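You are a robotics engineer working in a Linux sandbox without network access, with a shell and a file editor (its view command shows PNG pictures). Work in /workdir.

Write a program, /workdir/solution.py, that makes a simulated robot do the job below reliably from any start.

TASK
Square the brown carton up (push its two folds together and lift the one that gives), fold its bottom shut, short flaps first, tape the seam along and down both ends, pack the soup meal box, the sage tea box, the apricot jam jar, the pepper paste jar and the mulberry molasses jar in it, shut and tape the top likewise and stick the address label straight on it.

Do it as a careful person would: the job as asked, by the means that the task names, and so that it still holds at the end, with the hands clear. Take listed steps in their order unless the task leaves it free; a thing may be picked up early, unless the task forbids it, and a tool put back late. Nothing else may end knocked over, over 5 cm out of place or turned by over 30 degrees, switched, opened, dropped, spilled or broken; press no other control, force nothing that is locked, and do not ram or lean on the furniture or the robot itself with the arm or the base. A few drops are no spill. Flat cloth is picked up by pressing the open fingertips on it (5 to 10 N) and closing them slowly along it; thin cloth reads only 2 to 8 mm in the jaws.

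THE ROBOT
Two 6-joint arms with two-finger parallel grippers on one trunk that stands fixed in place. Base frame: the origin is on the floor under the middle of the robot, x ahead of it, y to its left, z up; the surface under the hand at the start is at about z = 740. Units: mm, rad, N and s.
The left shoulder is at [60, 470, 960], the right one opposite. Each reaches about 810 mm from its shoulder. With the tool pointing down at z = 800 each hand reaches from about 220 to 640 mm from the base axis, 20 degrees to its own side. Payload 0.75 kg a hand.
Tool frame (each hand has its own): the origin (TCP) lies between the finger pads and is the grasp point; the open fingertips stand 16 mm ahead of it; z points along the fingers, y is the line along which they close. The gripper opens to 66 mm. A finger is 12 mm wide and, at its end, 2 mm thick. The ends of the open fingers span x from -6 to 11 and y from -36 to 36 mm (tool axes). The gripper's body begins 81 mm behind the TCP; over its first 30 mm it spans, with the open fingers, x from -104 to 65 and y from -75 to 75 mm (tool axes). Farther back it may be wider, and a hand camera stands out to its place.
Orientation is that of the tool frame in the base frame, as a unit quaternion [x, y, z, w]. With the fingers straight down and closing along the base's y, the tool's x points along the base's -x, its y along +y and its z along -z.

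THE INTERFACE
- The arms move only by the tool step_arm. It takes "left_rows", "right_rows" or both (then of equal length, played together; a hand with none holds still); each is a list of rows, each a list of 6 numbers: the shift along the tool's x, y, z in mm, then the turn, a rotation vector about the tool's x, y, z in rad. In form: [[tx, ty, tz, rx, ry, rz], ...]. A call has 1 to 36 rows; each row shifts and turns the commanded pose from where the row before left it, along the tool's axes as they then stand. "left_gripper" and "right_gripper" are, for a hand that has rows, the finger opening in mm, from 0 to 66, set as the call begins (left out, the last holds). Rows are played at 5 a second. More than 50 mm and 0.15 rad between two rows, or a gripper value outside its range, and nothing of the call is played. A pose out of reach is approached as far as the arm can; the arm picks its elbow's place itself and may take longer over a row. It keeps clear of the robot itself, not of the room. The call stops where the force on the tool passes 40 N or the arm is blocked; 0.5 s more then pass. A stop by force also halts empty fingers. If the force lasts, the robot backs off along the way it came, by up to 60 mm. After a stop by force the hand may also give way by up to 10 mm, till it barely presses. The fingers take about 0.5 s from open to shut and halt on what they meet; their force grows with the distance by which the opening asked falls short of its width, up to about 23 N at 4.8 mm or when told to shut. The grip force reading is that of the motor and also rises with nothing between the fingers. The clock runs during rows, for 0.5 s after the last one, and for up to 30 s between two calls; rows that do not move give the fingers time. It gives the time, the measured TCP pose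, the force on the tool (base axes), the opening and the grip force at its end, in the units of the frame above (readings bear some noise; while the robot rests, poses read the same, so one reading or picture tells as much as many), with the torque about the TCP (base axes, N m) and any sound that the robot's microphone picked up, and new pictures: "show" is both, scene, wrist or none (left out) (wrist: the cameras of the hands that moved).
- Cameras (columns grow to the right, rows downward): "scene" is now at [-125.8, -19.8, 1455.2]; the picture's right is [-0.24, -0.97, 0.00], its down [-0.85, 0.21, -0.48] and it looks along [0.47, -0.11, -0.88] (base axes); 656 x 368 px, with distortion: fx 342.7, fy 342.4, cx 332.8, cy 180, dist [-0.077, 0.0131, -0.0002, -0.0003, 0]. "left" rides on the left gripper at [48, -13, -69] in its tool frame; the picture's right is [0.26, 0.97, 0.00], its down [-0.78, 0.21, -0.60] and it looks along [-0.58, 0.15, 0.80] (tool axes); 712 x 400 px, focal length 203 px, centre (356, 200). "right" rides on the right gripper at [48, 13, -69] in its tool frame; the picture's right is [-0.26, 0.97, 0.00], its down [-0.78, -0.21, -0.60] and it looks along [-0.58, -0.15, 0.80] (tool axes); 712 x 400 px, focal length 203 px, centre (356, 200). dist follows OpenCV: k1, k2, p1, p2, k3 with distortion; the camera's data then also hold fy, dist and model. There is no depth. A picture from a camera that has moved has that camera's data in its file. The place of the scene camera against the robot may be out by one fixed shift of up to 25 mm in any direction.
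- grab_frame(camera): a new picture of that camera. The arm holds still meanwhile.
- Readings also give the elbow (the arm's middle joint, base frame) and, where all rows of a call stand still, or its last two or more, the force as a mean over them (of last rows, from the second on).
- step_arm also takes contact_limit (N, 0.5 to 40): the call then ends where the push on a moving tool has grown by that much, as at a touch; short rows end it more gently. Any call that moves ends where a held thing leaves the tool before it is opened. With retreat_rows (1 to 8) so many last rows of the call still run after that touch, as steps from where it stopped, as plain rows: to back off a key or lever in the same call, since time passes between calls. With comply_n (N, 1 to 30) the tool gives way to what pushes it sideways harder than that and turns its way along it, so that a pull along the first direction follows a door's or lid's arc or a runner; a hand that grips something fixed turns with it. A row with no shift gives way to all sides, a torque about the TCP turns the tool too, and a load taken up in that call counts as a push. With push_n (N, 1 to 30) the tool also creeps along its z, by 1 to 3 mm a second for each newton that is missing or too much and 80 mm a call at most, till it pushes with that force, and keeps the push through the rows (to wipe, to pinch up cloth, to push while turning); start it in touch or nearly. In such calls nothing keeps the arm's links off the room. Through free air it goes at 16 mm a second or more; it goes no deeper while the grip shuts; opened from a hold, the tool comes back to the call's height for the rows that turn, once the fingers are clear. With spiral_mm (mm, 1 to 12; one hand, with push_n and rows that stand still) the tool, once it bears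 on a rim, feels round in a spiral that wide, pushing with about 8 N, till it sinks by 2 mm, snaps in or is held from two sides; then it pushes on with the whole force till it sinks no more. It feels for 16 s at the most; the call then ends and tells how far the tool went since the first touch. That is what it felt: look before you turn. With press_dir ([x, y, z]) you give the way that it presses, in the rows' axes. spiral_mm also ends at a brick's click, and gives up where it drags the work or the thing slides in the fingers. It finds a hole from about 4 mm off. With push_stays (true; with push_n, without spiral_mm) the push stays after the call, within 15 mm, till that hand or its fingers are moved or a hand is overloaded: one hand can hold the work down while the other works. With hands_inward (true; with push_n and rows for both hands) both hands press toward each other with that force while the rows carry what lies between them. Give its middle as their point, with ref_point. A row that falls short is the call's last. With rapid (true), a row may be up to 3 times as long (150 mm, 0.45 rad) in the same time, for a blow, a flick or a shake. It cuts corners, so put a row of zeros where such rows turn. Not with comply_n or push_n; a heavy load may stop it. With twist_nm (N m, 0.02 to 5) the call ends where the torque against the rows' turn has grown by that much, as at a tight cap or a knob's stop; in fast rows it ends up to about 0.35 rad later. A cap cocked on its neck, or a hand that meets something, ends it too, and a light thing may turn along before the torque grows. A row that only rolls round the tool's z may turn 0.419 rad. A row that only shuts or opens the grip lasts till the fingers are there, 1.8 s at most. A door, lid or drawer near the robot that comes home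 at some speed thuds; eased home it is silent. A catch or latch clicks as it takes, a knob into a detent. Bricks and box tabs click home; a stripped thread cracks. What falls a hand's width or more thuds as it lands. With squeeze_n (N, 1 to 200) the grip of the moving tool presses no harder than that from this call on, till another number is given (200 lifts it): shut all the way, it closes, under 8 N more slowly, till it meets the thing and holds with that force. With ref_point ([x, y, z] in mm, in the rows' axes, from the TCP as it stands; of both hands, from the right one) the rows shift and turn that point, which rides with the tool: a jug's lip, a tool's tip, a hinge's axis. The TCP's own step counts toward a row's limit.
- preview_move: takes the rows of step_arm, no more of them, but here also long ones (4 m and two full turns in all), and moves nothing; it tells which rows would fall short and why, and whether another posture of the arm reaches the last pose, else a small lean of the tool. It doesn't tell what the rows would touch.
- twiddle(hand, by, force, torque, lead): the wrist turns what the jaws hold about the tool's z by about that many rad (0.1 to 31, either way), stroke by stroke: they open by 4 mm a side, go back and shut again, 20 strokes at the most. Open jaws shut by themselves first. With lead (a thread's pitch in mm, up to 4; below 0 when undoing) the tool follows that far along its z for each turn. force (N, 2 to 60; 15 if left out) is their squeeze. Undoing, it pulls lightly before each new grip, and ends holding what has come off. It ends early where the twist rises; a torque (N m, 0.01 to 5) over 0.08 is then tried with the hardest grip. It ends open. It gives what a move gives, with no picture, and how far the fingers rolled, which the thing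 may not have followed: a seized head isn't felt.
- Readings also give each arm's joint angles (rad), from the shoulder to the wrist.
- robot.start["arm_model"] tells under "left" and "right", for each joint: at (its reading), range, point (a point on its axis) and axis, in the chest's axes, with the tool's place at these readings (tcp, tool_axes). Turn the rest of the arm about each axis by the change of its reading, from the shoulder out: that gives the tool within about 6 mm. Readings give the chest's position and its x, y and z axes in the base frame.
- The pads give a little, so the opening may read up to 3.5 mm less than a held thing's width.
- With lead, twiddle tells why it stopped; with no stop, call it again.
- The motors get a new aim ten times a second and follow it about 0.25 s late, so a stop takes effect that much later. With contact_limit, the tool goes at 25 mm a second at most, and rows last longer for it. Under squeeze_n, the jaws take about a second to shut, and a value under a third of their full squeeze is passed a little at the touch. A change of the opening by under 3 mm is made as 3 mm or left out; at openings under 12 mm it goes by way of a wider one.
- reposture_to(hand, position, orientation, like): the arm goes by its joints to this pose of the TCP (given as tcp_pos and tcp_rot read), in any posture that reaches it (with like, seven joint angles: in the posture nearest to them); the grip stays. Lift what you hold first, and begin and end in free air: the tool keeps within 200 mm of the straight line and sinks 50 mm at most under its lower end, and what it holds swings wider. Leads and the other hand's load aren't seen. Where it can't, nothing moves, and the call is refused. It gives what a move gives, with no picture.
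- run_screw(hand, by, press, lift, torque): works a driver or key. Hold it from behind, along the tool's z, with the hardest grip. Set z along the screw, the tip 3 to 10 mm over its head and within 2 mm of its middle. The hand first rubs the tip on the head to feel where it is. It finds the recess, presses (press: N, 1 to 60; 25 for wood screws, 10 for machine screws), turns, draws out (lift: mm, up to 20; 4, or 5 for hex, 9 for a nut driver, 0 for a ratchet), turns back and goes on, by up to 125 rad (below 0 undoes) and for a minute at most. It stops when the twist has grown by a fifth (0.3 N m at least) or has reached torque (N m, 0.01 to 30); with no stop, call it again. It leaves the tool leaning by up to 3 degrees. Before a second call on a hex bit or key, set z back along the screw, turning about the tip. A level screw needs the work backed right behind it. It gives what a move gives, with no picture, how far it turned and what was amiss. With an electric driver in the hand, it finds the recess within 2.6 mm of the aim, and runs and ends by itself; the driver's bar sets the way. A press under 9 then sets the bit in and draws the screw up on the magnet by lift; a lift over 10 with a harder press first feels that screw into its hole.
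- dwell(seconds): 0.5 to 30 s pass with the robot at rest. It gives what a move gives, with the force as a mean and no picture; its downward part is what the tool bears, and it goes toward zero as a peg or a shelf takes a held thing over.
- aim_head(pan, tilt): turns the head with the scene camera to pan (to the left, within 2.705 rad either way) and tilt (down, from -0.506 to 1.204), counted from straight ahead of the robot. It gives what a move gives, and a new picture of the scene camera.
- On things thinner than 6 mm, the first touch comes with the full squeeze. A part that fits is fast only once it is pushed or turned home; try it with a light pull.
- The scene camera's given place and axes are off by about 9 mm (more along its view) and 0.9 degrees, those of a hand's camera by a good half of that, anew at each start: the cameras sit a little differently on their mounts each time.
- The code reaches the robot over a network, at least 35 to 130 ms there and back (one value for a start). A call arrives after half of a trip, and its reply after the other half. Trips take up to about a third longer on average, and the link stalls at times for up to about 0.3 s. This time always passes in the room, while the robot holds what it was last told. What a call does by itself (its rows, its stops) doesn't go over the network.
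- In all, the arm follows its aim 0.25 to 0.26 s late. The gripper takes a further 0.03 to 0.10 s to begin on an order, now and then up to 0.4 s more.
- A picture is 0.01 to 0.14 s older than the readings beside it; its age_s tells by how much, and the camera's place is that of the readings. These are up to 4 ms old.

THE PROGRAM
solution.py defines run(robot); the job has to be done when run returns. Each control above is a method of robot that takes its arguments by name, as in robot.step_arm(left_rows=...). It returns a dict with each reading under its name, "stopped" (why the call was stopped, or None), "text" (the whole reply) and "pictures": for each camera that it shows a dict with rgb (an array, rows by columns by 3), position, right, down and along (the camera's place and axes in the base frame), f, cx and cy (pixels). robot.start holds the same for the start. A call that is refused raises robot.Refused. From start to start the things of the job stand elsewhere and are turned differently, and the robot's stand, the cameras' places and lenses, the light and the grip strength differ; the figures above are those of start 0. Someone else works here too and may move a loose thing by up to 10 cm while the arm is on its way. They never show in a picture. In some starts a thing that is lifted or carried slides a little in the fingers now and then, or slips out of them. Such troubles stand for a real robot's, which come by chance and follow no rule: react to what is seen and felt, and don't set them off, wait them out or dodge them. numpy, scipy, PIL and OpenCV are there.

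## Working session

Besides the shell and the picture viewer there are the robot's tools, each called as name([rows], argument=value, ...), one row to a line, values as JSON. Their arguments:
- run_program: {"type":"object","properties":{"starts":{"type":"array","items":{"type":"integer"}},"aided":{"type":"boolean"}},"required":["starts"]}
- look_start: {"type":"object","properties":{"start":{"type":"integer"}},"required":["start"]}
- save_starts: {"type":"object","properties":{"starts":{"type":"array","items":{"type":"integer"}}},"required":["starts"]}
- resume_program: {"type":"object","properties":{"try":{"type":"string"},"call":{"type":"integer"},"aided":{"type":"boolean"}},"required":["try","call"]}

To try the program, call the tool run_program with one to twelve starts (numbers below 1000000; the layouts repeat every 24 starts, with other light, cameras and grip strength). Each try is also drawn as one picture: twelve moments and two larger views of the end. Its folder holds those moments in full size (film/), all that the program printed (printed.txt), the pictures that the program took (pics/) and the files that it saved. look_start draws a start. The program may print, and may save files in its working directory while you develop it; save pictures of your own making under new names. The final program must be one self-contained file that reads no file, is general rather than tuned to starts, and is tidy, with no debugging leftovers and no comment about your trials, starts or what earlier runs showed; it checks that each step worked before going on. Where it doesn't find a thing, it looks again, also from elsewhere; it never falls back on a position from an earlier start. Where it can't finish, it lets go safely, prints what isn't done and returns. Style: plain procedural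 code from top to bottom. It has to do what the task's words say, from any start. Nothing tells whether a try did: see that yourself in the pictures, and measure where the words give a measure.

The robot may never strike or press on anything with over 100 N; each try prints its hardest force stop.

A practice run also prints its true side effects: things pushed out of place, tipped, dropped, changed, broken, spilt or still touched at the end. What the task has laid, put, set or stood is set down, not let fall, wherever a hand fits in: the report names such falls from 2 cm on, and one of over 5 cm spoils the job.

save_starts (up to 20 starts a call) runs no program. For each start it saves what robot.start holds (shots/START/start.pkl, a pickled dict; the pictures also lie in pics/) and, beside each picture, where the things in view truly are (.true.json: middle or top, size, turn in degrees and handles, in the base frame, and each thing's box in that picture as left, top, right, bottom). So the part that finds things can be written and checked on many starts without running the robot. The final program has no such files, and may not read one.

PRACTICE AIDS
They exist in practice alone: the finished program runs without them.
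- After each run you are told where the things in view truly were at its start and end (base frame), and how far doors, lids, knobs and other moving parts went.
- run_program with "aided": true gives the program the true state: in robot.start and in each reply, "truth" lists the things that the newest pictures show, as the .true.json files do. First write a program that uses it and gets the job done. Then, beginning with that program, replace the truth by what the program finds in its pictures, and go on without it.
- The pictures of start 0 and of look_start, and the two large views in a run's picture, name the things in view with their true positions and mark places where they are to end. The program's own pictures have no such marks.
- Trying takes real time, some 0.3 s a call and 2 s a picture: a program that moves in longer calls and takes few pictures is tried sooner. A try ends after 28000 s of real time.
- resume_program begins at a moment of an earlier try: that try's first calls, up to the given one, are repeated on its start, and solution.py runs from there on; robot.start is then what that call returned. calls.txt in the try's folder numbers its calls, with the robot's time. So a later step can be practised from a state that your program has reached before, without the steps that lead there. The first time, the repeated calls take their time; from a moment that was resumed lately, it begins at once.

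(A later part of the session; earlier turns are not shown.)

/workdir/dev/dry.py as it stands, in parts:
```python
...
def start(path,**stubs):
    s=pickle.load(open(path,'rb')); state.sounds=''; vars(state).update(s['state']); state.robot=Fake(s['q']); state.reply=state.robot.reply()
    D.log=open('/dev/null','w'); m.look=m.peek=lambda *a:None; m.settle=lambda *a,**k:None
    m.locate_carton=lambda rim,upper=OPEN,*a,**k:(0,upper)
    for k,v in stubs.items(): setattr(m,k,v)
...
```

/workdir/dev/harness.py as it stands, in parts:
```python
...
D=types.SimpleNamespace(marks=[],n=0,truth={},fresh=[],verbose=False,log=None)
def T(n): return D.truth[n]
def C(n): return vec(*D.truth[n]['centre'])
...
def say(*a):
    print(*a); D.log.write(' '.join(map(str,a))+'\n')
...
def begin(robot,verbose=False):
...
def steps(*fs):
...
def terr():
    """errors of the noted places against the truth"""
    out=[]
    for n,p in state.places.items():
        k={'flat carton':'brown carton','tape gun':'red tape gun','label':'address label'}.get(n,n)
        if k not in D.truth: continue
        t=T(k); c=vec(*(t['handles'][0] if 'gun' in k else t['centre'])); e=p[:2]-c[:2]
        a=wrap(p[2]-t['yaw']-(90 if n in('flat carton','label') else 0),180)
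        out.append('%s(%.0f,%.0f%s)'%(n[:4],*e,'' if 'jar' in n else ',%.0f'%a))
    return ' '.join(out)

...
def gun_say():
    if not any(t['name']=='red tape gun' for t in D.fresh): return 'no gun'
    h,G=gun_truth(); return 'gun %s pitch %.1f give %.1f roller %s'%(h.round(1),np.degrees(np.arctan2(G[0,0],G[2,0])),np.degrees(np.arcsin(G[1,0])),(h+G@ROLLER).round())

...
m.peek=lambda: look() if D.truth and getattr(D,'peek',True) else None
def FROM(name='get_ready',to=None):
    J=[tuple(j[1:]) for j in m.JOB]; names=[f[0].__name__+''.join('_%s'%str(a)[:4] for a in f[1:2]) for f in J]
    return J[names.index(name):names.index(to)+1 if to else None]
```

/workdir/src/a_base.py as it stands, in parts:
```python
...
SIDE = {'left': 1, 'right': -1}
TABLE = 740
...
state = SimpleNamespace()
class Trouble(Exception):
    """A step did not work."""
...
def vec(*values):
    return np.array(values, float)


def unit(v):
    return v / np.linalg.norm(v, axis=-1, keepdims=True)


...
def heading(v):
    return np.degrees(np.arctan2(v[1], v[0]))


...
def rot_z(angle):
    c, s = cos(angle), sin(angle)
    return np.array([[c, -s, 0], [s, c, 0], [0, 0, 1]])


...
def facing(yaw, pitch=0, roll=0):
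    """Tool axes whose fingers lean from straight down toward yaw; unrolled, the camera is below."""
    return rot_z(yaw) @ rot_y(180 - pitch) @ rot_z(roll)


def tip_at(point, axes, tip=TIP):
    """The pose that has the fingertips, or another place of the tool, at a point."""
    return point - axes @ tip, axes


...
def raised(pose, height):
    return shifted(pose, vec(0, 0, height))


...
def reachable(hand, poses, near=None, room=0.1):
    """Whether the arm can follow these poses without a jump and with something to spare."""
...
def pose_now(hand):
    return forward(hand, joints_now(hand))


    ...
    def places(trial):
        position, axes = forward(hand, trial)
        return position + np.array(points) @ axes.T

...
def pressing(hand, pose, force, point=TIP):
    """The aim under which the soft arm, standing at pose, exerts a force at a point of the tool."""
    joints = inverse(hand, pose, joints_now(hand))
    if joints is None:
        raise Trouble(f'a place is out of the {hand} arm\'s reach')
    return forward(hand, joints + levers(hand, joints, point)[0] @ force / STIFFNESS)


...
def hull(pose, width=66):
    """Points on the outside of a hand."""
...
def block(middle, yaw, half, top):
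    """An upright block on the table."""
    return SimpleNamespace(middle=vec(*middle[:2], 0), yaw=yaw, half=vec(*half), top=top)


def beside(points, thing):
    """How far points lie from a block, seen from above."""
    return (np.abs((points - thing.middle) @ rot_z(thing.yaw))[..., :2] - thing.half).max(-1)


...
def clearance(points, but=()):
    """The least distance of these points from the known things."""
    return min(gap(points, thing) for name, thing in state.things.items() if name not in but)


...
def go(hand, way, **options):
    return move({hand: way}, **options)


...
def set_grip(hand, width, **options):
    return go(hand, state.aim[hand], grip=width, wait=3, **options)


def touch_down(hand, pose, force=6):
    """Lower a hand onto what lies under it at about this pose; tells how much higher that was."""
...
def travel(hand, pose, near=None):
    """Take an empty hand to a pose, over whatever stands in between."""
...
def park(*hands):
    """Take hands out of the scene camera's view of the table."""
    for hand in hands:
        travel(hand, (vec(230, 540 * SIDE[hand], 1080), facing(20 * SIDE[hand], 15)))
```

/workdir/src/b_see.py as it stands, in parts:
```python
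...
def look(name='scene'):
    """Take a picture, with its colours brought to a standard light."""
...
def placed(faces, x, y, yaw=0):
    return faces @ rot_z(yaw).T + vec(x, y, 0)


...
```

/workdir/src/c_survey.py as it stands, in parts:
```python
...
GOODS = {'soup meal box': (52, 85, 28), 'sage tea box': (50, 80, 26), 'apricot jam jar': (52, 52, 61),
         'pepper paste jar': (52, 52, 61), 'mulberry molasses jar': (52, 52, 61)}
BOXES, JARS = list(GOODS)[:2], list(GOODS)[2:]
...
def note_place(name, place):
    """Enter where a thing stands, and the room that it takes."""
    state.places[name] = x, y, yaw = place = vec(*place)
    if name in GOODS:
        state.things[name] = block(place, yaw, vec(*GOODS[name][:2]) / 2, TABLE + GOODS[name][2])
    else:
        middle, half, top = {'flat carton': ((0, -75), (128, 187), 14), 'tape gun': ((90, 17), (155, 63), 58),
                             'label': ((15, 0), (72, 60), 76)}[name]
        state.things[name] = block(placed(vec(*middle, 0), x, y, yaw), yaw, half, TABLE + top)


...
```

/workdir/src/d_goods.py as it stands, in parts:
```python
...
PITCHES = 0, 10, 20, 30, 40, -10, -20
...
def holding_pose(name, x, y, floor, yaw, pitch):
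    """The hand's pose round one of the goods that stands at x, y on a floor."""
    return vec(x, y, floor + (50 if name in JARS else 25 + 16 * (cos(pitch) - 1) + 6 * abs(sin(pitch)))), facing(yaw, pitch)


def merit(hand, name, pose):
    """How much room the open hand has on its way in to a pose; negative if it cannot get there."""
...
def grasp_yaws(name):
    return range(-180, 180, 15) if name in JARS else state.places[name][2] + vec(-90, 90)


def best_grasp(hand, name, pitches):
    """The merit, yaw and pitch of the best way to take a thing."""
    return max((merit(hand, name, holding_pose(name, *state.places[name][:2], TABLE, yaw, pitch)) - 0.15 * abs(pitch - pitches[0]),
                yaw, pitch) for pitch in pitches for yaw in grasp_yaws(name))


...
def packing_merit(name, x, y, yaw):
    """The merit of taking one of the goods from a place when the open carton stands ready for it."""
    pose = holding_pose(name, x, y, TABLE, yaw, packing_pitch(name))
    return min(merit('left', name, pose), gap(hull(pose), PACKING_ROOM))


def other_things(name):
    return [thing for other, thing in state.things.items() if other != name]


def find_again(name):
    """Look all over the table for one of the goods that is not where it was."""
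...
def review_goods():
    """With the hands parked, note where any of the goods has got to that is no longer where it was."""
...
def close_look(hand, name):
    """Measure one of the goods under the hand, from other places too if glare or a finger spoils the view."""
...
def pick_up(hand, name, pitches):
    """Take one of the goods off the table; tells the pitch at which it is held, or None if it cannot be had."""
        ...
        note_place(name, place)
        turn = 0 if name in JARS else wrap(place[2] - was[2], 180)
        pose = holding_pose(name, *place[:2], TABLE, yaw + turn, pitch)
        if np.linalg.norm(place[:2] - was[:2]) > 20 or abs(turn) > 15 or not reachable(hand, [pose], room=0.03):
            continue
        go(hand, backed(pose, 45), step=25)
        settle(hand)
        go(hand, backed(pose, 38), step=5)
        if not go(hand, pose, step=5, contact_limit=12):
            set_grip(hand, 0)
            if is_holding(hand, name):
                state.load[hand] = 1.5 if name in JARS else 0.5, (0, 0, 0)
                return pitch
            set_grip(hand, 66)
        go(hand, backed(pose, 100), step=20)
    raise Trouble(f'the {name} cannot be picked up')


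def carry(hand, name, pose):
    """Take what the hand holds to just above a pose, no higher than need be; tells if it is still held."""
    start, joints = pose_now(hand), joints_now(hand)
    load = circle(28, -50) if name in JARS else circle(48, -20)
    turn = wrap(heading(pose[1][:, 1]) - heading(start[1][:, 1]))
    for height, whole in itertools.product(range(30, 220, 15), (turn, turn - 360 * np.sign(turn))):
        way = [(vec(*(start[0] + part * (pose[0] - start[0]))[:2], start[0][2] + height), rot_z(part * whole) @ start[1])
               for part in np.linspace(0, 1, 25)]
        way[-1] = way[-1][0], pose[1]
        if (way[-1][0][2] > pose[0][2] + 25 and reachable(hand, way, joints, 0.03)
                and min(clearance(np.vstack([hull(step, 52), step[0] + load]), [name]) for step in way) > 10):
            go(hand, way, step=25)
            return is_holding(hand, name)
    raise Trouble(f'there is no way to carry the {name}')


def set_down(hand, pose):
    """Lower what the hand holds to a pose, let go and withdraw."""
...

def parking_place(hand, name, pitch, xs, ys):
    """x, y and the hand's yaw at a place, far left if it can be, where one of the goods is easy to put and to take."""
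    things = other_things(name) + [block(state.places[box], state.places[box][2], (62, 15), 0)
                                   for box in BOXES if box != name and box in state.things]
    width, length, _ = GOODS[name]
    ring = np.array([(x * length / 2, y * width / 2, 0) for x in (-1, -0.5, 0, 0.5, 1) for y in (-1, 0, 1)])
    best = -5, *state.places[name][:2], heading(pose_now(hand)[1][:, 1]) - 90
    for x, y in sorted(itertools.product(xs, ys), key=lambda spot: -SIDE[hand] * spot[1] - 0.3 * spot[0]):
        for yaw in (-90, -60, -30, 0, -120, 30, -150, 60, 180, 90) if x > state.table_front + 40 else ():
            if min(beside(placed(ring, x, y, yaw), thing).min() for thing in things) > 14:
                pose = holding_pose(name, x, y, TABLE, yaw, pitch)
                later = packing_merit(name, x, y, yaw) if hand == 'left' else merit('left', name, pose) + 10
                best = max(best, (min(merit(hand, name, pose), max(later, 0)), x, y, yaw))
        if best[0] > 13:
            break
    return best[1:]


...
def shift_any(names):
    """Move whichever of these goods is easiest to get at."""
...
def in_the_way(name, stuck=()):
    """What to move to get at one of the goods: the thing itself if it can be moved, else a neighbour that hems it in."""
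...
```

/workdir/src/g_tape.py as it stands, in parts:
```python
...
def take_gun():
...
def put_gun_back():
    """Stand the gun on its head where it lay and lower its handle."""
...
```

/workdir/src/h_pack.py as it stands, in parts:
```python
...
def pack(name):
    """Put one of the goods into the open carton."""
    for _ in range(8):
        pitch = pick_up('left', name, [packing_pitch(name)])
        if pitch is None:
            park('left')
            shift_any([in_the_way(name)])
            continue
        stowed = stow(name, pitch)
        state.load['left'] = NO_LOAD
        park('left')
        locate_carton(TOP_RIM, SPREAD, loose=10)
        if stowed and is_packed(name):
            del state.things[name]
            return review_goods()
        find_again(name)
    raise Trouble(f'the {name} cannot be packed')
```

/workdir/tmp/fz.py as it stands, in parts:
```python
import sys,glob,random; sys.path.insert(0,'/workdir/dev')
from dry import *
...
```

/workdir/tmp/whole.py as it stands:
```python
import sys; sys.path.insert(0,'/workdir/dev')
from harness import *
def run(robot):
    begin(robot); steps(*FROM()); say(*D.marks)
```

```bash
cd /workdir && python3 - <<'E'
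def sub(f,a,b):
    s=open(f).read(); assert s.count(a)==1,(f,a,s.count(a)); open(f,'w').write(s.replace(a,b))
f='src/d_goods.py'
s=open(f).read()
i=s.index('def parking_place')
s=s[:i]+'''def elbow_room(name, place, things):
    """How far one of the goods would stand from these things and from the table's edges."""
    width, length, _ = GOODS[name]
    ring = placed(np.array([(x * width / 2, y * length / 2, 0) for x in (-1, 0, 1) for y in (-1, -0.5, 0, 0.5, 1)]), *place)
    return min(place[0] - state.table_front - 25, state.table_left - 45 - place[1], *(beside(ring, thing).min() for thing in things))


def parking_place(hand, name, pitch, xs, ys):
    """x, y and the hand's yaw at a place, far left if it can be, where one of the goods is easy to put and to take."""
    things = other_things(name) + [block(state.places[box], state.places[box][2], (62, 15), 0)
                                   for box in BOXES if box != name and box in state.things]
    best = -5, *state.places[name][:2], heading(pose_now(hand)[1][:, 1]) - 90
    for x, y in sorted(itertools.product(xs, ys), key=lambda spot: -SIDE[hand] * spot[1] - 0.3 * spot[0]):
        for yaw in (-90, -60, -30, 0, -120, 30, -150, 60, 180, 90):
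            if elbow_room(name, (x, y, yaw + 90), things) > 14:
                pose = holding_pose(name, x, y, TABLE, yaw, pitch)
                later = packing_merit(name, x, y, yaw) if hand == 'left' else merit('left', name, pose) + 10
                best = max(best, (min(merit(hand, name, pose), max(later, 0)), x, y, yaw))
        if best[0] > 13:
            break
    return best[1:]


def shift_good(hand, name):
    """Move one of the goods out of the way: the left hand to the left, the right hand to where the left can take it."""
    pitch = pick_up(hand, name, PITCHES)
    if pitch is not None:
        area = ((range(260, 581 if name in JARS else 521, 20), np.arange(state.table_left - 62, 212, -15)) if hand == 'left'
                else (range(280, 501, 20), range(-40, 201, 20)))
        x, y, yaw = parking_place(hand, name, pitch, *area)
        pose = holding_pose(name, x, y, TABLE, yaw, pitch)
        if carry(hand, name, pose):
            set_down(hand, pose)
            note_place(name, (x, y, yaw + 90))
        else:
            find_again(name)


def drag_box(name):
    """Draw a box that the jaws cannot get round to a freer place, with the fingertips on its top; tells if there is one."""
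    def ease(shift):
        state.places[name] = place + shift
        rooms = [elbow_room(name, place + part * shift, other_things(name)) for part in np.linspace(0, 1, 9)]
        return best_grasp('left', name, PITCHES)[0] if min(rooms) > min(rooms[0], 8) - 2 else -100

    def way(axes):
        return [tip_at(vec(*(place + part * shift)[:2], TABLE + GOODS[name][2]), axes) for part in (0, 0.3, 0.6, 1)]

    def room(axes):
        if not reachable('left', way(axes) + [raised(way(axes)[0], 100)]):
            return -100
        return min(20, *(clearance(hull(pose, 0), [name]) for pose in way(axes)))

    place = state.places[name]
    shift = max((length * rot_z(angle)[:, 0] for length in (45, 90) for angle in range(0, 360, 30)), key=ease)
    axes = max((facing(yaw, pitch) for pitch in (10, 30, 50) for yaw in (-30, -60, 0, -90, 30, -120, 60)), key=room)
    hopeless = ease(shift) < -3 or room(axes) < 0
    state.places[name] = place
    if hopeless:
        return False
    travel('left', raised(way(axes)[0], 100))
    set_grip('left', 66)
    place = close_look('left', name)
    if place is None:
        find_again(name)
        return True
    go('left', raised(way(axes)[0], 60), grip=0, step=12)
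    height = touch_down('left', way(axes)[0])
    go('left', [pressing('left', raised(pose, height), 2 * unit(shift) + vec(0, 0, -5)) for pose in way(axes)], step=8)
    go('left', [raised(pose_now('left'), height) for height in (10, 90)], step=12)
    note_place(name, place + shift)
    return True


def make_way(name, stuck=()):
    """Move one of the goods to a better place or, if it cannot be moved, the neighbour that hems it in."""
    def gain(other):
        thing = state.things.pop(other)
        worth = best_grasp('left', name, PITCHES)[0]
        state.things[other] = thing
        return worth - 0.05 * np.linalg.norm((state.places[other] - state.places[name])[:2])

    hands = ['left'] if 'carton' in state.things else SIDE
    hand = next((hand for hand in hands if best_grasp(hand, name, PITCHES)[0] > -3), None)
    others = [other for other in GOODS if other in state.things and other not in (name, *stuck)]
    if hand:
        shift_good(hand, name)
    elif not (name in BOXES and drag_box(name)) and others:
        return make_way(max(others, key=gain), (name, *stuck))
    park(hand or 'left')
    review_goods()


def clear_goods():
    """Move the goods out of the way of the work on the carton, to where the left hand can take them."""
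    for _ in range(14):
        astray = [name for name in GOODS if state.places[name][1] < 208]
        hemmed = [name for name in GOODS if max(packing_merit(name, *state.places[name][:2], yaw) for yaw in grasp_yaws(name)) < 2]
        if not astray + hemmed:
            break
        was = dict(state.places)
        make_way(max(astray or hemmed[:1], key=lambda name: best_grasp('left', name, PITCHES)[0]))
        if not astray and all(np.abs(state.places[name] - was[name]).max() < 10 for name in GOODS):
            break
    if astray:
        raise Trouble('the goods cannot be moved out of the way')
'''
open(f,'w').write(s)
sub(f,"""    for height, whole in itertools.product(range(30, 220, 15), (turn, turn - 360 * np.sign(turn))):
        way = [(vec(*(start[0] + part * (pose[0] - start[0]))[:2], start[0][2] + height), rot_z(part * whole) @ start[1])
               for part in np.linspace(0, 1, 25)]
""","""    for first, height, whole in itertools.product((220, 80), range(30, 220, 15), (turn, turn - 360 * np.sign(turn))):
        way = [(vec(*(start[0] + part * (pose[0] - start[0]))[:2], start[0][2] + min(height, first + 300 * part)),
                rot_z(part * whole) @ start[1]) for part in np.linspace(0, 1, 25)]
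""")
sub(f,"""        if not go(hand, pose, step=5, contact_limit=12):
""","""        go(hand, pose, step=5, contact_limit=12)
        if pose_now(hand)[0][2] < pose[0][2] + 9:
""")
f='src/h_pack.py'
sub(f,"shift_any([in_the_way(name)])","make_way(name)")
sub('src/c_survey.py',"((0, -75), (128, 187), 14)","((0, -75), (128, 187), 8)")
s=open('tmp/fz.py').read()
s=s.replace("    try:\n        m.clear","""    if not hasattr(m,'_db'): m._db=m.drag_box
    def db(n): a=state.places[n].round(); r=m._db(n); log.append('drag%d:%s %s>%s'%(r,n[:4],a.astype(int),state.places[n][:2].round().astype(int))); return r
    m.drag_box=db; m.touch_down=lambda h,p:(go(h,p),0)[1]
    try:
        m.clear""")
open('tmp/fz.py','w').write(s)
E
cat > tmp/fzrun <<'E'
cd /workdir; (timeout 560 python3 tmp/fz.py $1 $2 > tmp/fz1.txt & timeout 560 python3 tmp/fz.py $2 $3 > tmp/fz2.txt; wait); cat tmp/fz1.txt tmp/fz2.txt | grep -c " ok"; grep -h FAIL tmp/fz1.txt tmp/fz2.txt | sed 's/  */ /g; s/\[ /[/g' | awk '{s=$0; if (length(s)>330) s=substr(s,1,70) " ... " substr(s,length(s)-250); print s}'
E
bash tmp/fzrun 0 80 160
```

```text
102
0 lay 6 FAIL the soup meal box cannot be picked up 2s 2 l:pepp [390 121]>[580 388] l:apri [375 9]>[500 388] MOVED [397. 15. 31.]
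1 lay 2 FAIL the sage tea box cannot be picked up 1s 2 l:apri [358 27]>[580 424] MOVED [386. 71. -18.] l:soup [391 159]>[480 424]
2 lay 0 FAIL the pepper paste jar cannot be picked up 4s 3 l:mulb [289 124]>[580 340] MOVED [461. 231. -60.] l:sage [384 186]>[480 340] l:apri [266 208]>[380 340]
4 lay 3 FAIL the pepper paste jar cannot be picked up 2s 2 l:apri [321 -21]>[580 390] l:sage [406 130]>[480 390] MOVED [494. 55. -0.]
8 lay 3 FAIL the pepper paste jar cannot be picked up 1s 2 l:apri [321 -21]>[580 390] l:sage [406 130]>[480 390] MOVED [514. 13. -0.]
9 lay 7 FAIL the apricot jam jar cannot be picked up 2s 3 l:apri [490 138]>[580 330] l:soup [346 72]>[520 225] l:sage [387 189]>[380 330] | MOVED [658. 352. 60.]
11 lay 7 FAIL the pepper paste jar cannot be picked up 3s 4 l:apri [415 131]>[580 330] l:mulb [306 78]>[500 330] l:pepp [352 21]>[580 255] l:sage [320 171]>[300 330] | MOVED [631. 307. 0.]
12 lay 7 FAIL the soup meal box cannot be picked up 3s 4 l:mulb [480 147]>[580 330] l:sage [335 160]>[480 330] l:pepp [283 45]>[380 330] MOVED [346. -17. 0.] l:apri [383 -54]>[580 255]
14 lay 1 FAIL the pepper paste jar cannot be picked up 1s 2 l:soup [384 47]>[520 432] l:sage [401 162]>[420 432] MOVED [550. -103. 0.]
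17 lay 8 FAIL the apricot jam jar cannot be picked up 3s 4 l:apri [367 43]>[580 438] l:pepp [417 138]>[500 438] l:mulb [322 110]>[420 438] l:sage [337 218]>[300 438] | MOVED [645. 406. 90.]
19 lay 10 FAIL the mulberry molasses jar cannot be picked up 1s 0 MOVED [432. 18. -156.]
28 lay 1 FAIL the pepper paste jar cannot be picked up 0s 2 l:soup [384 47]>[520 432] l:sage [401 162]>[420 432] MOVED [562. -74. 0.]
32 lay 1 FAIL the goods cannot be moved out of the way 6s 14 l:soup [384 47]>[520 432] l:sage [401 162]>[420 432] MOVED [612. -12. 0.] r:pepp [558 -26]>[612 -12] l:apri [368 254]>[580 357] l:apri [580 357]>[580 357]
36 lay 5 FAIL the apricot jam jar cannot be picked up 1s 0 MOVED [427. -47. 0.]
40 lay 7 FAIL the apricot jam jar cannot be picked up 2s 3 MOVED [482. 225. -0.] l:mulb [480 147]>[580 330] l:sage [335 160]>[480 330] l:pepp [283 45]>[380 330]
41 lay 6 FAIL the pepper paste jar cannot be picked up 1s 2 l:apri [342 203]>[580 388] l:sage [441 175]>[480 388] MOVED [436. -7. 132.]
42 lay 10 FAIL the soup meal box cannot be picked up 2s 3 l:apri [362 6]>[580 384] MOVED [358. 123. -0.] l:pepp [306 115]>[500 384] l:sage [523 180]>[400 384]
44 lay 6 FAIL the soup meal box cannot be picked up 2s 2 l:pepp [390 121]>[580 388] MOVED [397. 54. 0.] l:apri [375 9]>[500 388]
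46 lay 1 FAIL the pepper paste jar cannot be picked up 0s 2 l:soup [384 47]>[520 432] l:sage [401 162]>[420 432] MOVED [629. -8. 0.]
50 lay 7 FAIL the soup meal box cannot be picked up 3s 4 l:mulb [480 147]>[580 330] l:sage [335 160]>[480 330] l:pepp [283 45]>[380 330] MOVED [322. 16. 0.] l:apri [383 -54]>[580 255]
52 lay 4 FAIL the sage tea box cannot be picked up 3s 3 MOVED [422. 141. 0.] l:pepp [373 188]>[580 434] l:apri [291 27]>[500 434] l:soup [408 42]>[400 434] |
61 lay 7 FAIL the pepper paste jar cannot be picked up 2s 3 l:apri [359 67]>[580 330] l:sage [436 156]>[320 330] MOVED [267. 164. -73.] l:pepp [320 224]>[580 240] |
63 lay 7 FAIL the goods cannot be moved out of the way 14s 14 l:pepp [298 116]>[580 330] l:mulb [377 70]>[580 255] l:apri [424 156]>[424 156] MOVED [436. 90. 44.] l:apri [424 156]>[436 90] l:apri [436 90]>[436 90]
64 lay 7 FAIL the apricot jam jar cannot be picked up 3s 3 l:mulb [480 147]>[580 330] MOVED [367. 143. 27.] l:sage [335 160]>[480 330] l:pepp [283 45]>[380 330]
66 lay 1 FAIL the pepper paste jar cannot be picked up 0s 2 l:soup [384 47]>[520 432] l:sage [401 162]>[420 432] MOVED [604. -80. 0.]
68 lay 11 FAIL the mulberry molasses jar cannot be picked up 2s 3 l:mulb [287 56]>[580 452] l:sage [308 182]>[480 452] l:soup [420 30]>[380 452] | MOVED [658. 422. 90.]
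69 lay 10 FAIL the pepper paste jar cannot be picked up 2s 2 MOVED [453. 154. -32.] l:apri [413 143]>[580 384] l:soup [326 67]>[480 384]
70 lay 1 FAIL the pepper paste jar cannot be picked up 0s 2 l:soup [384 47]>[520 432] l:sage [401 162]>[420 432] MOVED [591. -97. 0.]
71 lay 5 FAIL the mulberry molasses jar cannot be picked up 2s 3 MOVED [371. 148. 34.] l:sage [321 163]>[520 388] l:apri [463 167]>[420 388] l:soup [356 63]>[300 388]
72 lay 1 FAIL the goods cannot be moved out of the way 7s 14 l:soup [384 47]>[520 432] l:sage [401 162]>[420 432] MOVED [637. -38. 0.] r:pepp [558 -26]>[637 -38] l:apri [368 254]>[580 357] l:apri [580 357]>[580 357]
75 lay 7 FAIL the apricot jam jar cannot be picked up 3s 4 l:apri [331 60]>[580 330] l:pepp [470 125]>[420 330] l:mulb [294 169]>[340 330] l:soup [385 224]>[320 225] | MOVED [612. 278. 60.]
76 lay 5 FAIL the soup meal box cannot be picked up 2s 4 l:apri [352 -5]>[580 388] l:pepp [344 105]>[500 388] l:mulb [318 185]>[420 388] l:sage [478 159]>[300 388] MOVED [466. 108. -67.]
78 lay 3 FAIL the pepper paste jar cannot be picked up 1s 2 l:apri [321 -21]>[580 390] MOVED [382. 205. 73.] l:sage [406 130]>[480 390]
85 lay 3 FAIL the mulberry molasses jar cannot be picked up 2s 2 l:pepp [394 83]>[580 390] MOVED [340. 207. 66.] l:apri [311 151]>[500 390]
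87 lay 2 FAIL the sage tea box cannot be picked up 1s 2 l:mulb [453 145]>[580 424] l:pepp [359 104]>[500 424] MOVED [458. -1. -41.]
90 lay 3 FAIL the pepper paste jar cannot be picked up 1s 2 l:apri [321 -21]>[580 390] MOVED [335. 139. 73.] l:sage [406 130]>[480 390]
92 lay 6 FAIL the soup meal box cannot be picked up 1s 2 l:pepp [390 121]>[580 388] l:apri [375 9]>[500 388] MOVED [432. -22. 31.]
93 lay 7 FAIL the apricot jam jar cannot be picked up 2s 3 l:apri [302 188]>[580 330] l:pepp [363 43]>[480 330] l:soup [455 183]>[400 225] | MOVED [623. 251. 90.]
96 lay 5 FAIL the soup meal box cannot be picked up 3s 4 l:apri [352 -5]>[580 388] l:pepp [344 105]>[500 388] l:mulb [318 185]>[420 388] l:sage [478 159]>[300 388] MOVED [508. 133. -67.]
98 lay 5 FAIL the soup meal box cannot be picked up 4s 4 MOVED [328. 26. 0.] l:apri [352 -5]>[580 388] l:pepp [344 105]>[500 388] l:mulb [318 185]>[420 388] l:sage [478 159]>[300 388]
99 lay 6 FAIL the pepper paste jar cannot be picked up 2s 2 l:mulb [325 143]>[580 388] l:soup [348 70]>[480 388] MOVED [366. 34. -104.]
106 lay 11 FAIL the mulberry molasses jar cannot be picked up 2s 3 l:mulb [287 56]>[580 452] l:sage [308 182]>[480 452] l:soup [420 30]>[380 452] | MOVED [676. 462. 90.]
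108 lay 2 FAIL the soup meal box cannot be picked up 1s 1 l:apri [437 159]>[580 424] MOVED [503. 28. 83.]
112 lay 7 FAIL the apricot jam jar cannot be picked up 2s 3 l:mulb [480 147]>[580 330] l:sage [335 160]>[480 330] l:pepp [283 45]>[380 330] MOVED [384. -100. 0.]
114 lay 3 FAIL the pepper paste jar cannot be picked up 1s 2 l:apri [321 -21]>[580 390] MOVED [380. 103. 73.] l:sage [406 130]>[480 390]
124 lay 4 FAIL the sage tea box cannot be picked up 2s 3 MOVED [416. 275. 0.] l:pepp [373 188]>[580 434] l:apri [291 27]>[500 434] l:soup [408 42]>[400 434] |
128 lay 3 FAIL the pepper paste jar cannot be picked up 1s 2 l:apri [321 -21]>[580 390] l:sage [406 130]>[480 390] MOVED [428. 20. -0.]
130 lay 8 FAIL the sage tea box cannot be picked up 2s 5 l:apri [325 103]>[580 438] l:pepp [573 205]>[500 438] drag1:soup [443 84 -19]>[365 39] l:soup [365 39]>[400 438] l:sage [346 210]>[520 348] | MOVED [543. 274. 180.]
133 lay 7 FAIL the sage tea box cannot be picked up 2s 4 l:mulb [307 137]>[580 330] l:pepp [484 151]>[500 330] l:sage [350 22]>[520 225] | MOVED [510. 179. 30.] drag1:sage [510 179 30]>[588 224]
134 lay 7 FAIL the soup meal box cannot be picked up 2s 4 l:mulb [480 147]>[580 330] l:sage [335 160]>[480 330] l:pepp [283 45]>[380 330] MOVED [286. -46. 0.] l:apri [383 -54]>[580 255]
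138 lay 3 FAIL the pepper paste jar cannot be picked up 1s 2 l:apri [321 -21]>[580 390] l:sage [406 130]>[480 390] MOVED [395. 48. -0.]
139 lay 0 FAIL the soup meal box cannot be picked up 2s 4 l:pepp [412 38]>[580 340] l:sage [352 158]>[280 340] l:soup [447 173]>[520 220] | MOVED [491. 189. 60.] drag1:soup [491 189 60]>[581 189]
140 lay 1 FAIL the pepper paste jar cannot be picked up 0s 2 MOVED [309. 111. -79.] l:soup [384 47]>[520 432] l:sage [401 162]>[420 432]
144 lay 7 FAIL the apricot jam jar cannot be picked up 2s 3 MOVED [387. 174. -0.] l:mulb [480 147]>[580 330] l:sage [335 160]>[480 330] l:pepp [283 45]>[380 330]
148 lay 6 FAIL the soup meal box cannot be picked up 1s 2 MOVED [430. 74. 0.] l:pepp [390 121]>[580 388] l:apri [375 9]>[500 388]
154 lay 3 FAIL the pepper paste jar cannot be picked up 1s 2 l:apri [321 -21]>[580 390] l:sage [406 130]>[480 390] MOVED [424. 27. -0.]
155 lay 9 FAIL the sage tea box cannot be picked up 2s 3 l:sage [331 140]>[520 488] l:mulb [446 193]>[420 488] l:apri [444 105]>[340 488] | MOVED [586. 420. 90.]
156 lay 7 FAIL the apricot jam jar cannot be picked up 2s 3 l:mulb [480 147]>[580 330] l:sage [335 160]>[480 330] l:pepp [283 45]>[380 330] MOVED [423. -87. 0.]
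```

```bash
cd /workdir && sed -i 's/if pose_now(hand)\[0\]\[2\] < pose\[0\]\[2\] + 9:/if state.aim[hand][0][2] < pose[0][2] + 9:/' src/d_goods.py && sed -i 's/print s}'"'"'$/print s}'"'"' | head -12/' tmp/fzrun && bash tmp/fzrun 0 80 160
```

```text
158
63 lay 7 FAIL the goods cannot be moved out of the way 15s 14 l:pepp [298 116]>[580 330] l:mulb [377 70]>[580 255] l:apri [424 156]>[424 156] MOVED [436. 90. 44.] l:apri [424 156]>[436 90] l:apri [436 90]>[436 90]
72 lay 1 FAIL the goods cannot be moved out of the way 8s 14 l:soup [384 47]>[520 432] l:sage [401 162]>[420 432] MOVED [637. -38. 0.] r:pepp [558 -26]>[637 -38] l:apri [368 254]>[580 357] l:apri [580 357]>[580 357]
```

```bash
cd /workdir && cat >> tmp/fz.py <<'E'
    if len(sys.argv)>3:
        print(state.table_front,state.table_left,{k:v.round() for k,v in state.places.items()})
        for n in GOODS:
            if n in state.things: print(n,best_grasp('left',n,PITCHES),best_grasp('right',n,PITCHES))
        print(state.things['leaflet'])
E
python3 tmp/fz.py 63 64 v | tail -7;  python3 tmp/fz.py 72 73 v | tail -7
```

```text
234 392 {'flat carton': array([ 407., -262.,   -3.]), 'tape gun': array([ 329., -644.,   10.]), 'label': array([528., -19.,  -7.]), 'apricot jam jar': array([436.,  90.,  45.]), 'pepper paste jar': array([580., 330.,  60.]), 'mulberry molasses jar': array([580., 255.,   0.]), 'sage tea box': array([467., 264., -62.]), 'soup meal box': array([352., 275.,  -6.])}
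soup meal box (np.float64(19.991868351949257), np.float64(-95.64971478629815), 0) (-100.0, np.float64(84.35028521370185), 0)
sage tea box (np.float64(21.04091363720298), np.float64(28.13400480551492), 0) (-100.0, np.float64(28.13400480551492), 0)
apricot jam jar (np.float64(21.994584271368932), -45, 0) (np.float64(8.70693407873856), 30, 30)
pepper paste jar (np.float64(20.69219840488602), -90, 0) (-100.0, 165, 0)
mulberry molasses jar (np.float64(21.08306007951952), -75, 0) (-100.0, 165, 0)
namespace(middle=array([ 767.4, -427.6,    0. ]), yaw=np.float64(8.0), half=array([ 70., 165.]), top=970)
226 494 {'flat carton': array([ 392., -125.,    0.]), 'tape gun': array([ 329., -540.,   11.]), 'label': array([513.,  86.,  -0.]), 'apricot jam jar': array([580., 357.,   0.]), 'pepper paste jar': array([637., -38.,   0.]), 'mulberry molasses jar': array([278., 251.,  -0.]), 'sage tea box': array([420., 432.,  90.]), 'soup meal box': array([520., 432.,  90.])}
soup meal box (np.float64(18.61163567373347), np.float64(0.0), 20) (-100.0, np.float64(180.0), 0)
sage tea box (np.float64(21.894833876778115), np.float64(0.0), 0) (-100.0, np.float64(180.0), 0)
apricot jam jar (np.float64(21.690382067646333), -30, 0) (-100.0, 165, 0)
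pepper paste jar (-100.0, 165, 0) (-100.0, 165, 0)
mulberry molasses jar (np.float64(21.47595993221297), -15, 0) (-100.0, 165, 0)
namespace(middle=array([ 738., -128.,    0.]), yaw=np.float64(0.0), half=array([ 70., 165.]), top=970)
```

```bash
cd /workdir && python3 - <<'E'
def sub(f,a,b):
    s=open(f).read(); assert s.count(a)==1,(f,a,s.count(a)); open(f,'w').write(s.replace(a,b))
f='src/d_goods.py'
sub(f,"""            if elbow_room(name, (x, y, yaw + 90), things) > 14:
""","""            room = elbow_room(name, (x, y, yaw + 90), things)
            if room > max(6, best[0]):
""")
sub(f,"(min(merit(hand, name, pose), max(later, 0)), x, y, yaw)","(min(merit(hand, name, pose), max(later, 0), room), x, y, yaw)")
sub(f,"if best[0] > 13:","if best[0] > 14:")
E
bash tmp/fzrun 60 200 340; grep -c . tmp/fz1.txt tmp/fz2.txt; cat tmp/fz?.txt | awk '{print $5}' | sort -n | tail -3
```

```text
279
72 lay 1 FAIL the goods cannot be moved out of the way 11s 14 l:soup [384 47]>[520 432] l:sage [401 162]>[400 432] MOVED [637. -38. 0.] r:pepp [558 -26]>[637 -38] l:apri [368 254]>[580 357] l:apri [580 357]>[580 357]
tmp/fz1.txt:140
tmp/fz2.txt:140
6s
6s
6s
```

```bash
cd /workdir && cat > solution.py <<'E'
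import sys; sys.path.insert(0,'/workdir/dev')
from harness import *
def t(n):
    a=C(n); p=state.places[n].copy(); r=drag_box(n); park('left'); look(); say(n,r,'planned',state.places[n]-p,'true',C(n)-a,T(n)['yaw'],T(n)['tilt'])
def g():
    for k in range(2):
        take_gun(); say('seat',state.gun,gun_say()); put_gun_back(); look(); say(C('red tape gun'),T('red tape gun')['yaw'])
def run(robot):
    begin(robot); steps(*FROM('get_ready','survey'),(t,'soup meal box'),(t,'sage tea box'),g); say(*D.marks)
E
```

```text
(no output)
```

run_program(starts=[33,34,28], aided=true)

```text
start 33: the program ran to its end; ended at 174 s after 103 calls; force stops 0; side effects: none; picture: runs/152_start33/film.png
truly, at the start (base frame, mm): brown carton middle [445.0, -75.0, 742.0], turned -90.0 degrees; soup meal box middle [422.0, 96.0, 754.0], turned 0.0 degrees; brown carton inside top [400.0, -75.0, 818.0], turned -90.0 degrees; sage tea box middle [455.0, 210.0, 753.0], turned -90.0 degrees; apricot jam jar middle [349.0, 120.0, 770.0], turned 83.0 degrees; pepper paste jar middle [490.0, 285.0, 770.0], turned 82.0 degrees; mulberry molasses jar middle [343.0, 239.0, 770.0], turned -113.0 degrees; address label middle [570.0, 135.0, 815.0], turned -90.0 degrees; label feeder middle [596.0, 135.0, 777.0], turned -90.0 degrees; brown carton left bottom flap middle [360.0, -40.0, 748.0], turned to 0.0 degrees (shut 90.0, open 0.0); brown carton front bottom flap middle [356.0, -75.0, 742.0], turned to 0.0 degrees (shut 90.0, open 0.0); brown carton left wall middle [445.0, -40.0, 748.0], turned to 2.0 degrees (shut 90.0, open 0.0); brown carton back bottom flap middle [356.0, -225.0, 751.0], turned to 0.0 degrees (shut 90.0, open 0.0); brown carton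 left top flap middle [530.0, -40.0, 748.0], turned to 0.0 degrees (shut 90.0, open 0.0); brown carton back wall middle [445.0, -225.0, 751.0], turned to 178.0 degrees (shut 90.0, open 0.0); brown carton front top flap middle [534.0, -75.0, 742.0], turned to 0.0 degrees (shut 90.0, open 0.0)
truly, at the end (base frame, mm): brown carton middle [445.0, -75.0, 742.0], turned -90.0 degrees; soup meal box middle [440.0, 123.0, 754.0], turned -2.0 degrees; brown carton inside top [400.0, -75.0, 818.0], turned -90.0 degrees; sage tea box middle [455.0, 210.0, 753.0], turned -90.0 degrees; apricot jam jar middle [349.0, 120.0, 770.0], turned 83.0 degrees; pepper paste jar middle [490.0, 285.0, 770.0], turned 82.0 degrees; mulberry molasses jar middle [343.0, 239.0, 770.0], turned -113.0 degrees; address label middle [570.0, 135.0, 815.0], turned -90.0 degrees; red tape gun middle [464.0, -454.0, 769.0], turned 10.0 degrees
truly, parts that move: brown carton left bottom flap turns from 90 (shut) to 0 (open) degrees: 0 at the start, 0 to 0 on the way, 0 at the end; brown carton front bottom flap turns from 90 (shut) to 0 (open) degrees: 0 at the start, 0 to 0 on the way, 0 at the end; brown carton left wall turns from 90 (shut) to 0 (open) degrees: 2 at the start, 2 to 2 on the way, 2 at the end; brown carton back bottom flap turns from 90 (shut) to 0 (open) degrees: 0 at the start, 0 to 0 on the way, 0 at the end; brown carton left top flap turns from 90 (shut) to 0 (open) degrees: 0 at the start, 0 to 0 on the way, 0 at the end; brown carton back wall turns from 90 (shut) to 0 (open) degrees: 178 at the start, 178 to 178 on the way, 178 at the end; brown carton front top flap turns from 90 (shut) to 0 (open) degrees: 0 at the start, 0 to 0 on the way, 0 at the end; brown carton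 back top flap turns from 90 (shut) to 0 (open) degrees: 0 at the start, 0 to 0 on the way, 0 at the end
soup meal box True planned [22.  38.4  0.8] true [18. 27.  0.] -2.0 0
sage tea box False planned [0. 0. 0.] true [0. 0. 0.] -90.0 0
seat [-3.   2.3 15.7] gun [0.5 1.4 0.9] pitch 15.3 give -0.7 roller [ 61. -35. 224.]
[ 464. -456.  769.] 10.0
seat [-3.9  4.5 15.8] gun [-0.1  2.3 -0.2] pitch 15.3 give -0.7 roller [ 61. -34. 223.]
[ 464. -454.  769.] 10.0
get_ready 3 calibrate 48 survey 49 t 61 t 63 g 103

start 34: the program ran to its end; ended at 192 s after 117 calls; force stops 0; side effects: none; picture: runs/152_start34/film.png
truly, at the start (base frame, mm): brown carton middle [380.0, -197.0, 742.0], turned -94.0 degrees; soup meal box middle [477.0, 59.0, 754.0], turned 40.0 degrees; brown carton inside top [336.0, -194.0, 818.0], turned -94.0 degrees; sage tea box middle [525.0, 180.0, 753.0], turned 80.0 degrees; apricot jam jar middle [367.0, 8.0, 770.0], turned -179.0 degrees; pepper paste jar middle [310.0, 116.0, 770.0], turned 78.0 degrees; mulberry molasses jar middle [322.0, 264.0, 770.0], turned -172.0 degrees; address label middle [603.0, 50.0, 815.0], turned -117.0 degrees; brown carton left wall middle [383.0, -162.0, 748.0], turned to 2.0 degrees (shut 90.0, open 0.0); brown carton left bottom flap middle [298.0, -156.0, 748.0], turned to 0.0 degrees (shut 90.0, open 0.0); brown carton front bottom flap middle [291.0, -190.0, 742.0], turned to 0.0 degrees (shut 90.0, open 0.0); brown carton left top flap middle [467.0, -168.0, 748.0], turned to 0.0 degrees (shut 90.0, open 0.0); brown carton back wall middle [369.0, -346.0, 751.0], turned to 178.0 degrees (shut 90.0, open 0.0); brown carton front top flap middle [469.0, -203.0, 742.0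], turned to 0.0 degrees (shut 90.0, open 0.0); brown carton back bottom flap middle [280.0, -340.0, 751.0], turned to 0.0 degrees (shut 90.0, open 0.0); brown carton back top flap middle [458.0, -353.0, 751.0], turned to 0.0 degrees (shut 90.0, open 0.0)
truly, at the end (base frame, mm): brown carton middle [380.0, -197.0, 742.0], turned -94.0 degrees; soup meal box middle [456.0, 99.0, 754.0], turned 40.0 degrees; brown carton inside top [336.0, -194.0, 818.0], turned -94.0 degrees; sage tea box middle [570.0, 266.0, 753.0], turned 80.0 degrees; apricot jam jar middle [367.0, 8.0, 770.0], turned -179.0 degrees; pepper paste jar middle [310.0, 116.0, 770.0], turned 78.0 degrees; mulberry molasses jar middle [322.0, 264.0, 770.0], turned -172.0 degrees; address label middle [603.0, 50.0, 815.0], turned -117.0 degrees; brown carton back bottom flap middle [280.0, -340.0, 751.0], turned to 0.0 degrees (shut 90.0, open 0.0); red tape gun middle [464.0, -553.0, 769.0], turned 10.0 degrees; brown carton back wall middle [369.0, -346.0, 751.0], turned to 178.0 degrees (shut 90.0, open 0.0); brown carton back top flap middle [458.0, -353.0, 751.0], turned to 0.0 degrees (shut 90.0, open 0.0)
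truly, parts that move: brown carton left wall turns from 90 (shut) to 0 (open) degrees: 2 at the start, 2 to 2 on the way, 2 at the end; brown carton left bottom flap turns from 90 (shut) to 0 (open) degrees: 0 at the start, 0 to 0 on the way, 0 at the end; brown carton front bottom flap turns from 90 (shut) to 0 (open) degrees: 0 at the start, 0 to 0 on the way, 0 at the end; brown carton left top flap turns from 90 (shut) to 0 (open) degrees: 0 at the start, 0 to 0 on the way, 0 at the end; brown carton back wall turns from 90 (shut) to 0 (open) degrees: 178 at the start, 178 to 178 on the way, 178 at the end; brown carton front top flap turns from 90 (shut) to 0 (open) degrees: 0 at the start, 0 to 0 on the way, 0 at the end; brown carton back bottom flap turns from 90 (shut) to 0 (open) degrees: 0 at the start, 0 to 0 on the way, 0 at the end; brown carton back top flap turns from 90 (shut) to 0 (open) degrees: 0 at the start, 0 to 0 on the way, 0 at the end
soup meal box True planned [-22.5  39.2   0. ] true [-21.  40.   0.] 40.0 0
sage tea box True planned [46.7 75.9  0.2] true [45. 86.  0.] 80.0 0
seat [-6.5  3.4 17.4] gun [-13.9   2.    4.4] pitch 17.1 give -0.8 roller [ 54. -35. 226.]
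[ 464. -555.  769.] 10.0
seat [-4.7  5.3 16. ] gun [-15.2   1.5   5.7] pitch 18.2 give -0.4 roller [ 57. -33. 226.]
[ 464. -553.  769.] 10.0
get_ready 3 calibrate 48 survey 49 t 64 t 76 g 117

start 28: the program ran to its end; ended at 194 s after 115 calls; force stops 0; side effects: none; picture: runs/152_start28/film.png
truly, at the start (base frame, mm): soup meal box middle [406.0, 44.0, 754.0], turned -85.0 degrees; brown carton inside top [305.0, -193.0, 818.0], turned -62.0 degrees; sage tea box middle [533.0, 246.0, 753.0], turned -175.0 degrees; apricot jam jar middle [290.0, 29.0, 770.0], turned -85.0 degrees; pepper paste jar middle [372.0, 189.0, 770.0], turned -111.0 degrees; mulberry molasses jar middle [348.0, 314.0, 770.0], turned -172.0 degrees; address label middle [520.0, 62.0, 815.0], turned -112.0 degrees; brown carton left wall middle [328.0, -140.0, 748.0], turned to 2.0 degrees (shut 90.0, open 0.0); brown carton left top flap middle [403.0, -100.0, 748.0], turned to 0.0 degrees (shut 90.0, open 0.0); brown carton left bottom flap middle [253.0, -181.0, 748.0], turned to 0.0 degrees (shut 90.0, open 0.0); brown carton front top flap middle [423.0, -129.0, 742.0], turned to 0.0 degrees (shut 90.0, open 0.0); brown carton front bottom flap middle [266.0, -213.0, 742.0], turned to 0.0 degrees (shut 90.0, open 0.0); brown carton back wall middle [415.0, -304.0, 751.0], turned to 178.0 degrees (shut 90.0, open 0.0); label feeder middle [544.0, 53.0, 777.0], turned -112.0 degrees; brown carton back top flap middle [493.0, -262.0, 751.0], turned to 0.0 degrees (shut 90.0, open 0.0); brown carton back bottom flap middle [337.0, -346.0, 751.0], turned to 0.0 degrees (shut 90.0, open 0.0)
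truly, at the end (base frame, mm): brown carton middle [344.0, -171.0, 742.0], turned -62.0 degrees; soup meal box middle [367.0, 65.0, 754.0], turned -86.0 degrees; brown carton inside top [305.0, -193.0, 818.0], turned -62.0 degrees; sage tea box middle [514.0, 221.0, 753.0], turned -175.0 degrees; apricot jam jar middle [290.0, 29.0, 770.0], turned -85.0 degrees; pepper paste jar middle [372.0, 189.0, 770.0], turned -111.0 degrees; mulberry molasses jar middle [348.0, 314.0, 770.0], turned -172.0 degrees; address label middle [520.0, 62.0, 815.0], turned -112.0 degrees; red tape gun middle [422.0, -506.0, 769.0], turned 9.0 degrees; brown carton back bottom flap middle [337.0, -346.0, 751.0], turned to 0.0 degrees (shut 90.0, open 0.0); brown carton back wall middle [415.0, -304.0, 751.0], turned to 178.0 degrees (shut 90.0, open 0.0)
truly, parts that move: brown carton left wall turns from 90 (shut) to 0 (open) degrees: 2 at the start, 2 to 2 on the way, 2 at the end; brown carton left top flap turns from 90 (shut) to 0 (open) degrees: 0 at the start, 0 to 0 on the way, 0 at the end; brown carton left bottom flap turns from 90 (shut) to 0 (open) degrees: 0 at the start, 0 to 0 on the way, 0 at the end; brown carton front top flap turns from 90 (shut) to 0 (open) degrees: 0 at the start, 0 to 0 on the way, 0 at the end; brown carton front bottom flap turns from 90 (shut) to 0 (open) degrees: 0 at the start, 0 to 0 on the way, 0 at the end; brown carton back wall turns from 90 (shut) to 0 (open) degrees: 178 at the start, 178 to 178 on the way, 178 at the end; brown carton back top flap turns from 90 (shut) to 0 (open) degrees: 0 at the start, 0 to 0 on the way, 0 at the end; brown carton back bottom flap turns from 90 (shut) to 0 (open) degrees: 0 at the start, 0 to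 0 on the way, 0 at the end
soup meal box True planned [-39.3  25.8   0.9] true [-39.  21.   0.] -86.0 0
sage tea box True planned [-19.1 -35.8   3.4] true [-19. -25.   0.] -175.0 0
seat [-3.8  9.4 17.3] gun [-3.3  3.5  3.9] pitch 16.2 give -0.7 roller [ 61. -33. 226.]
[ 414. -506.  769.] 9.0
seat [-4.8  9.2 18.1] gun [-4.   2.4  4.8] pitch 17.0 give -0.4 roller [ 64. -33. 226.]
[ 422. -506.  769.] 9.0
get_ready 3 calibrate 48 survey 49 t 61 t 75 g 115
```

```bash
cd /workdir && cp tmp/whole.py solution.py
```

```text
(no output)
```

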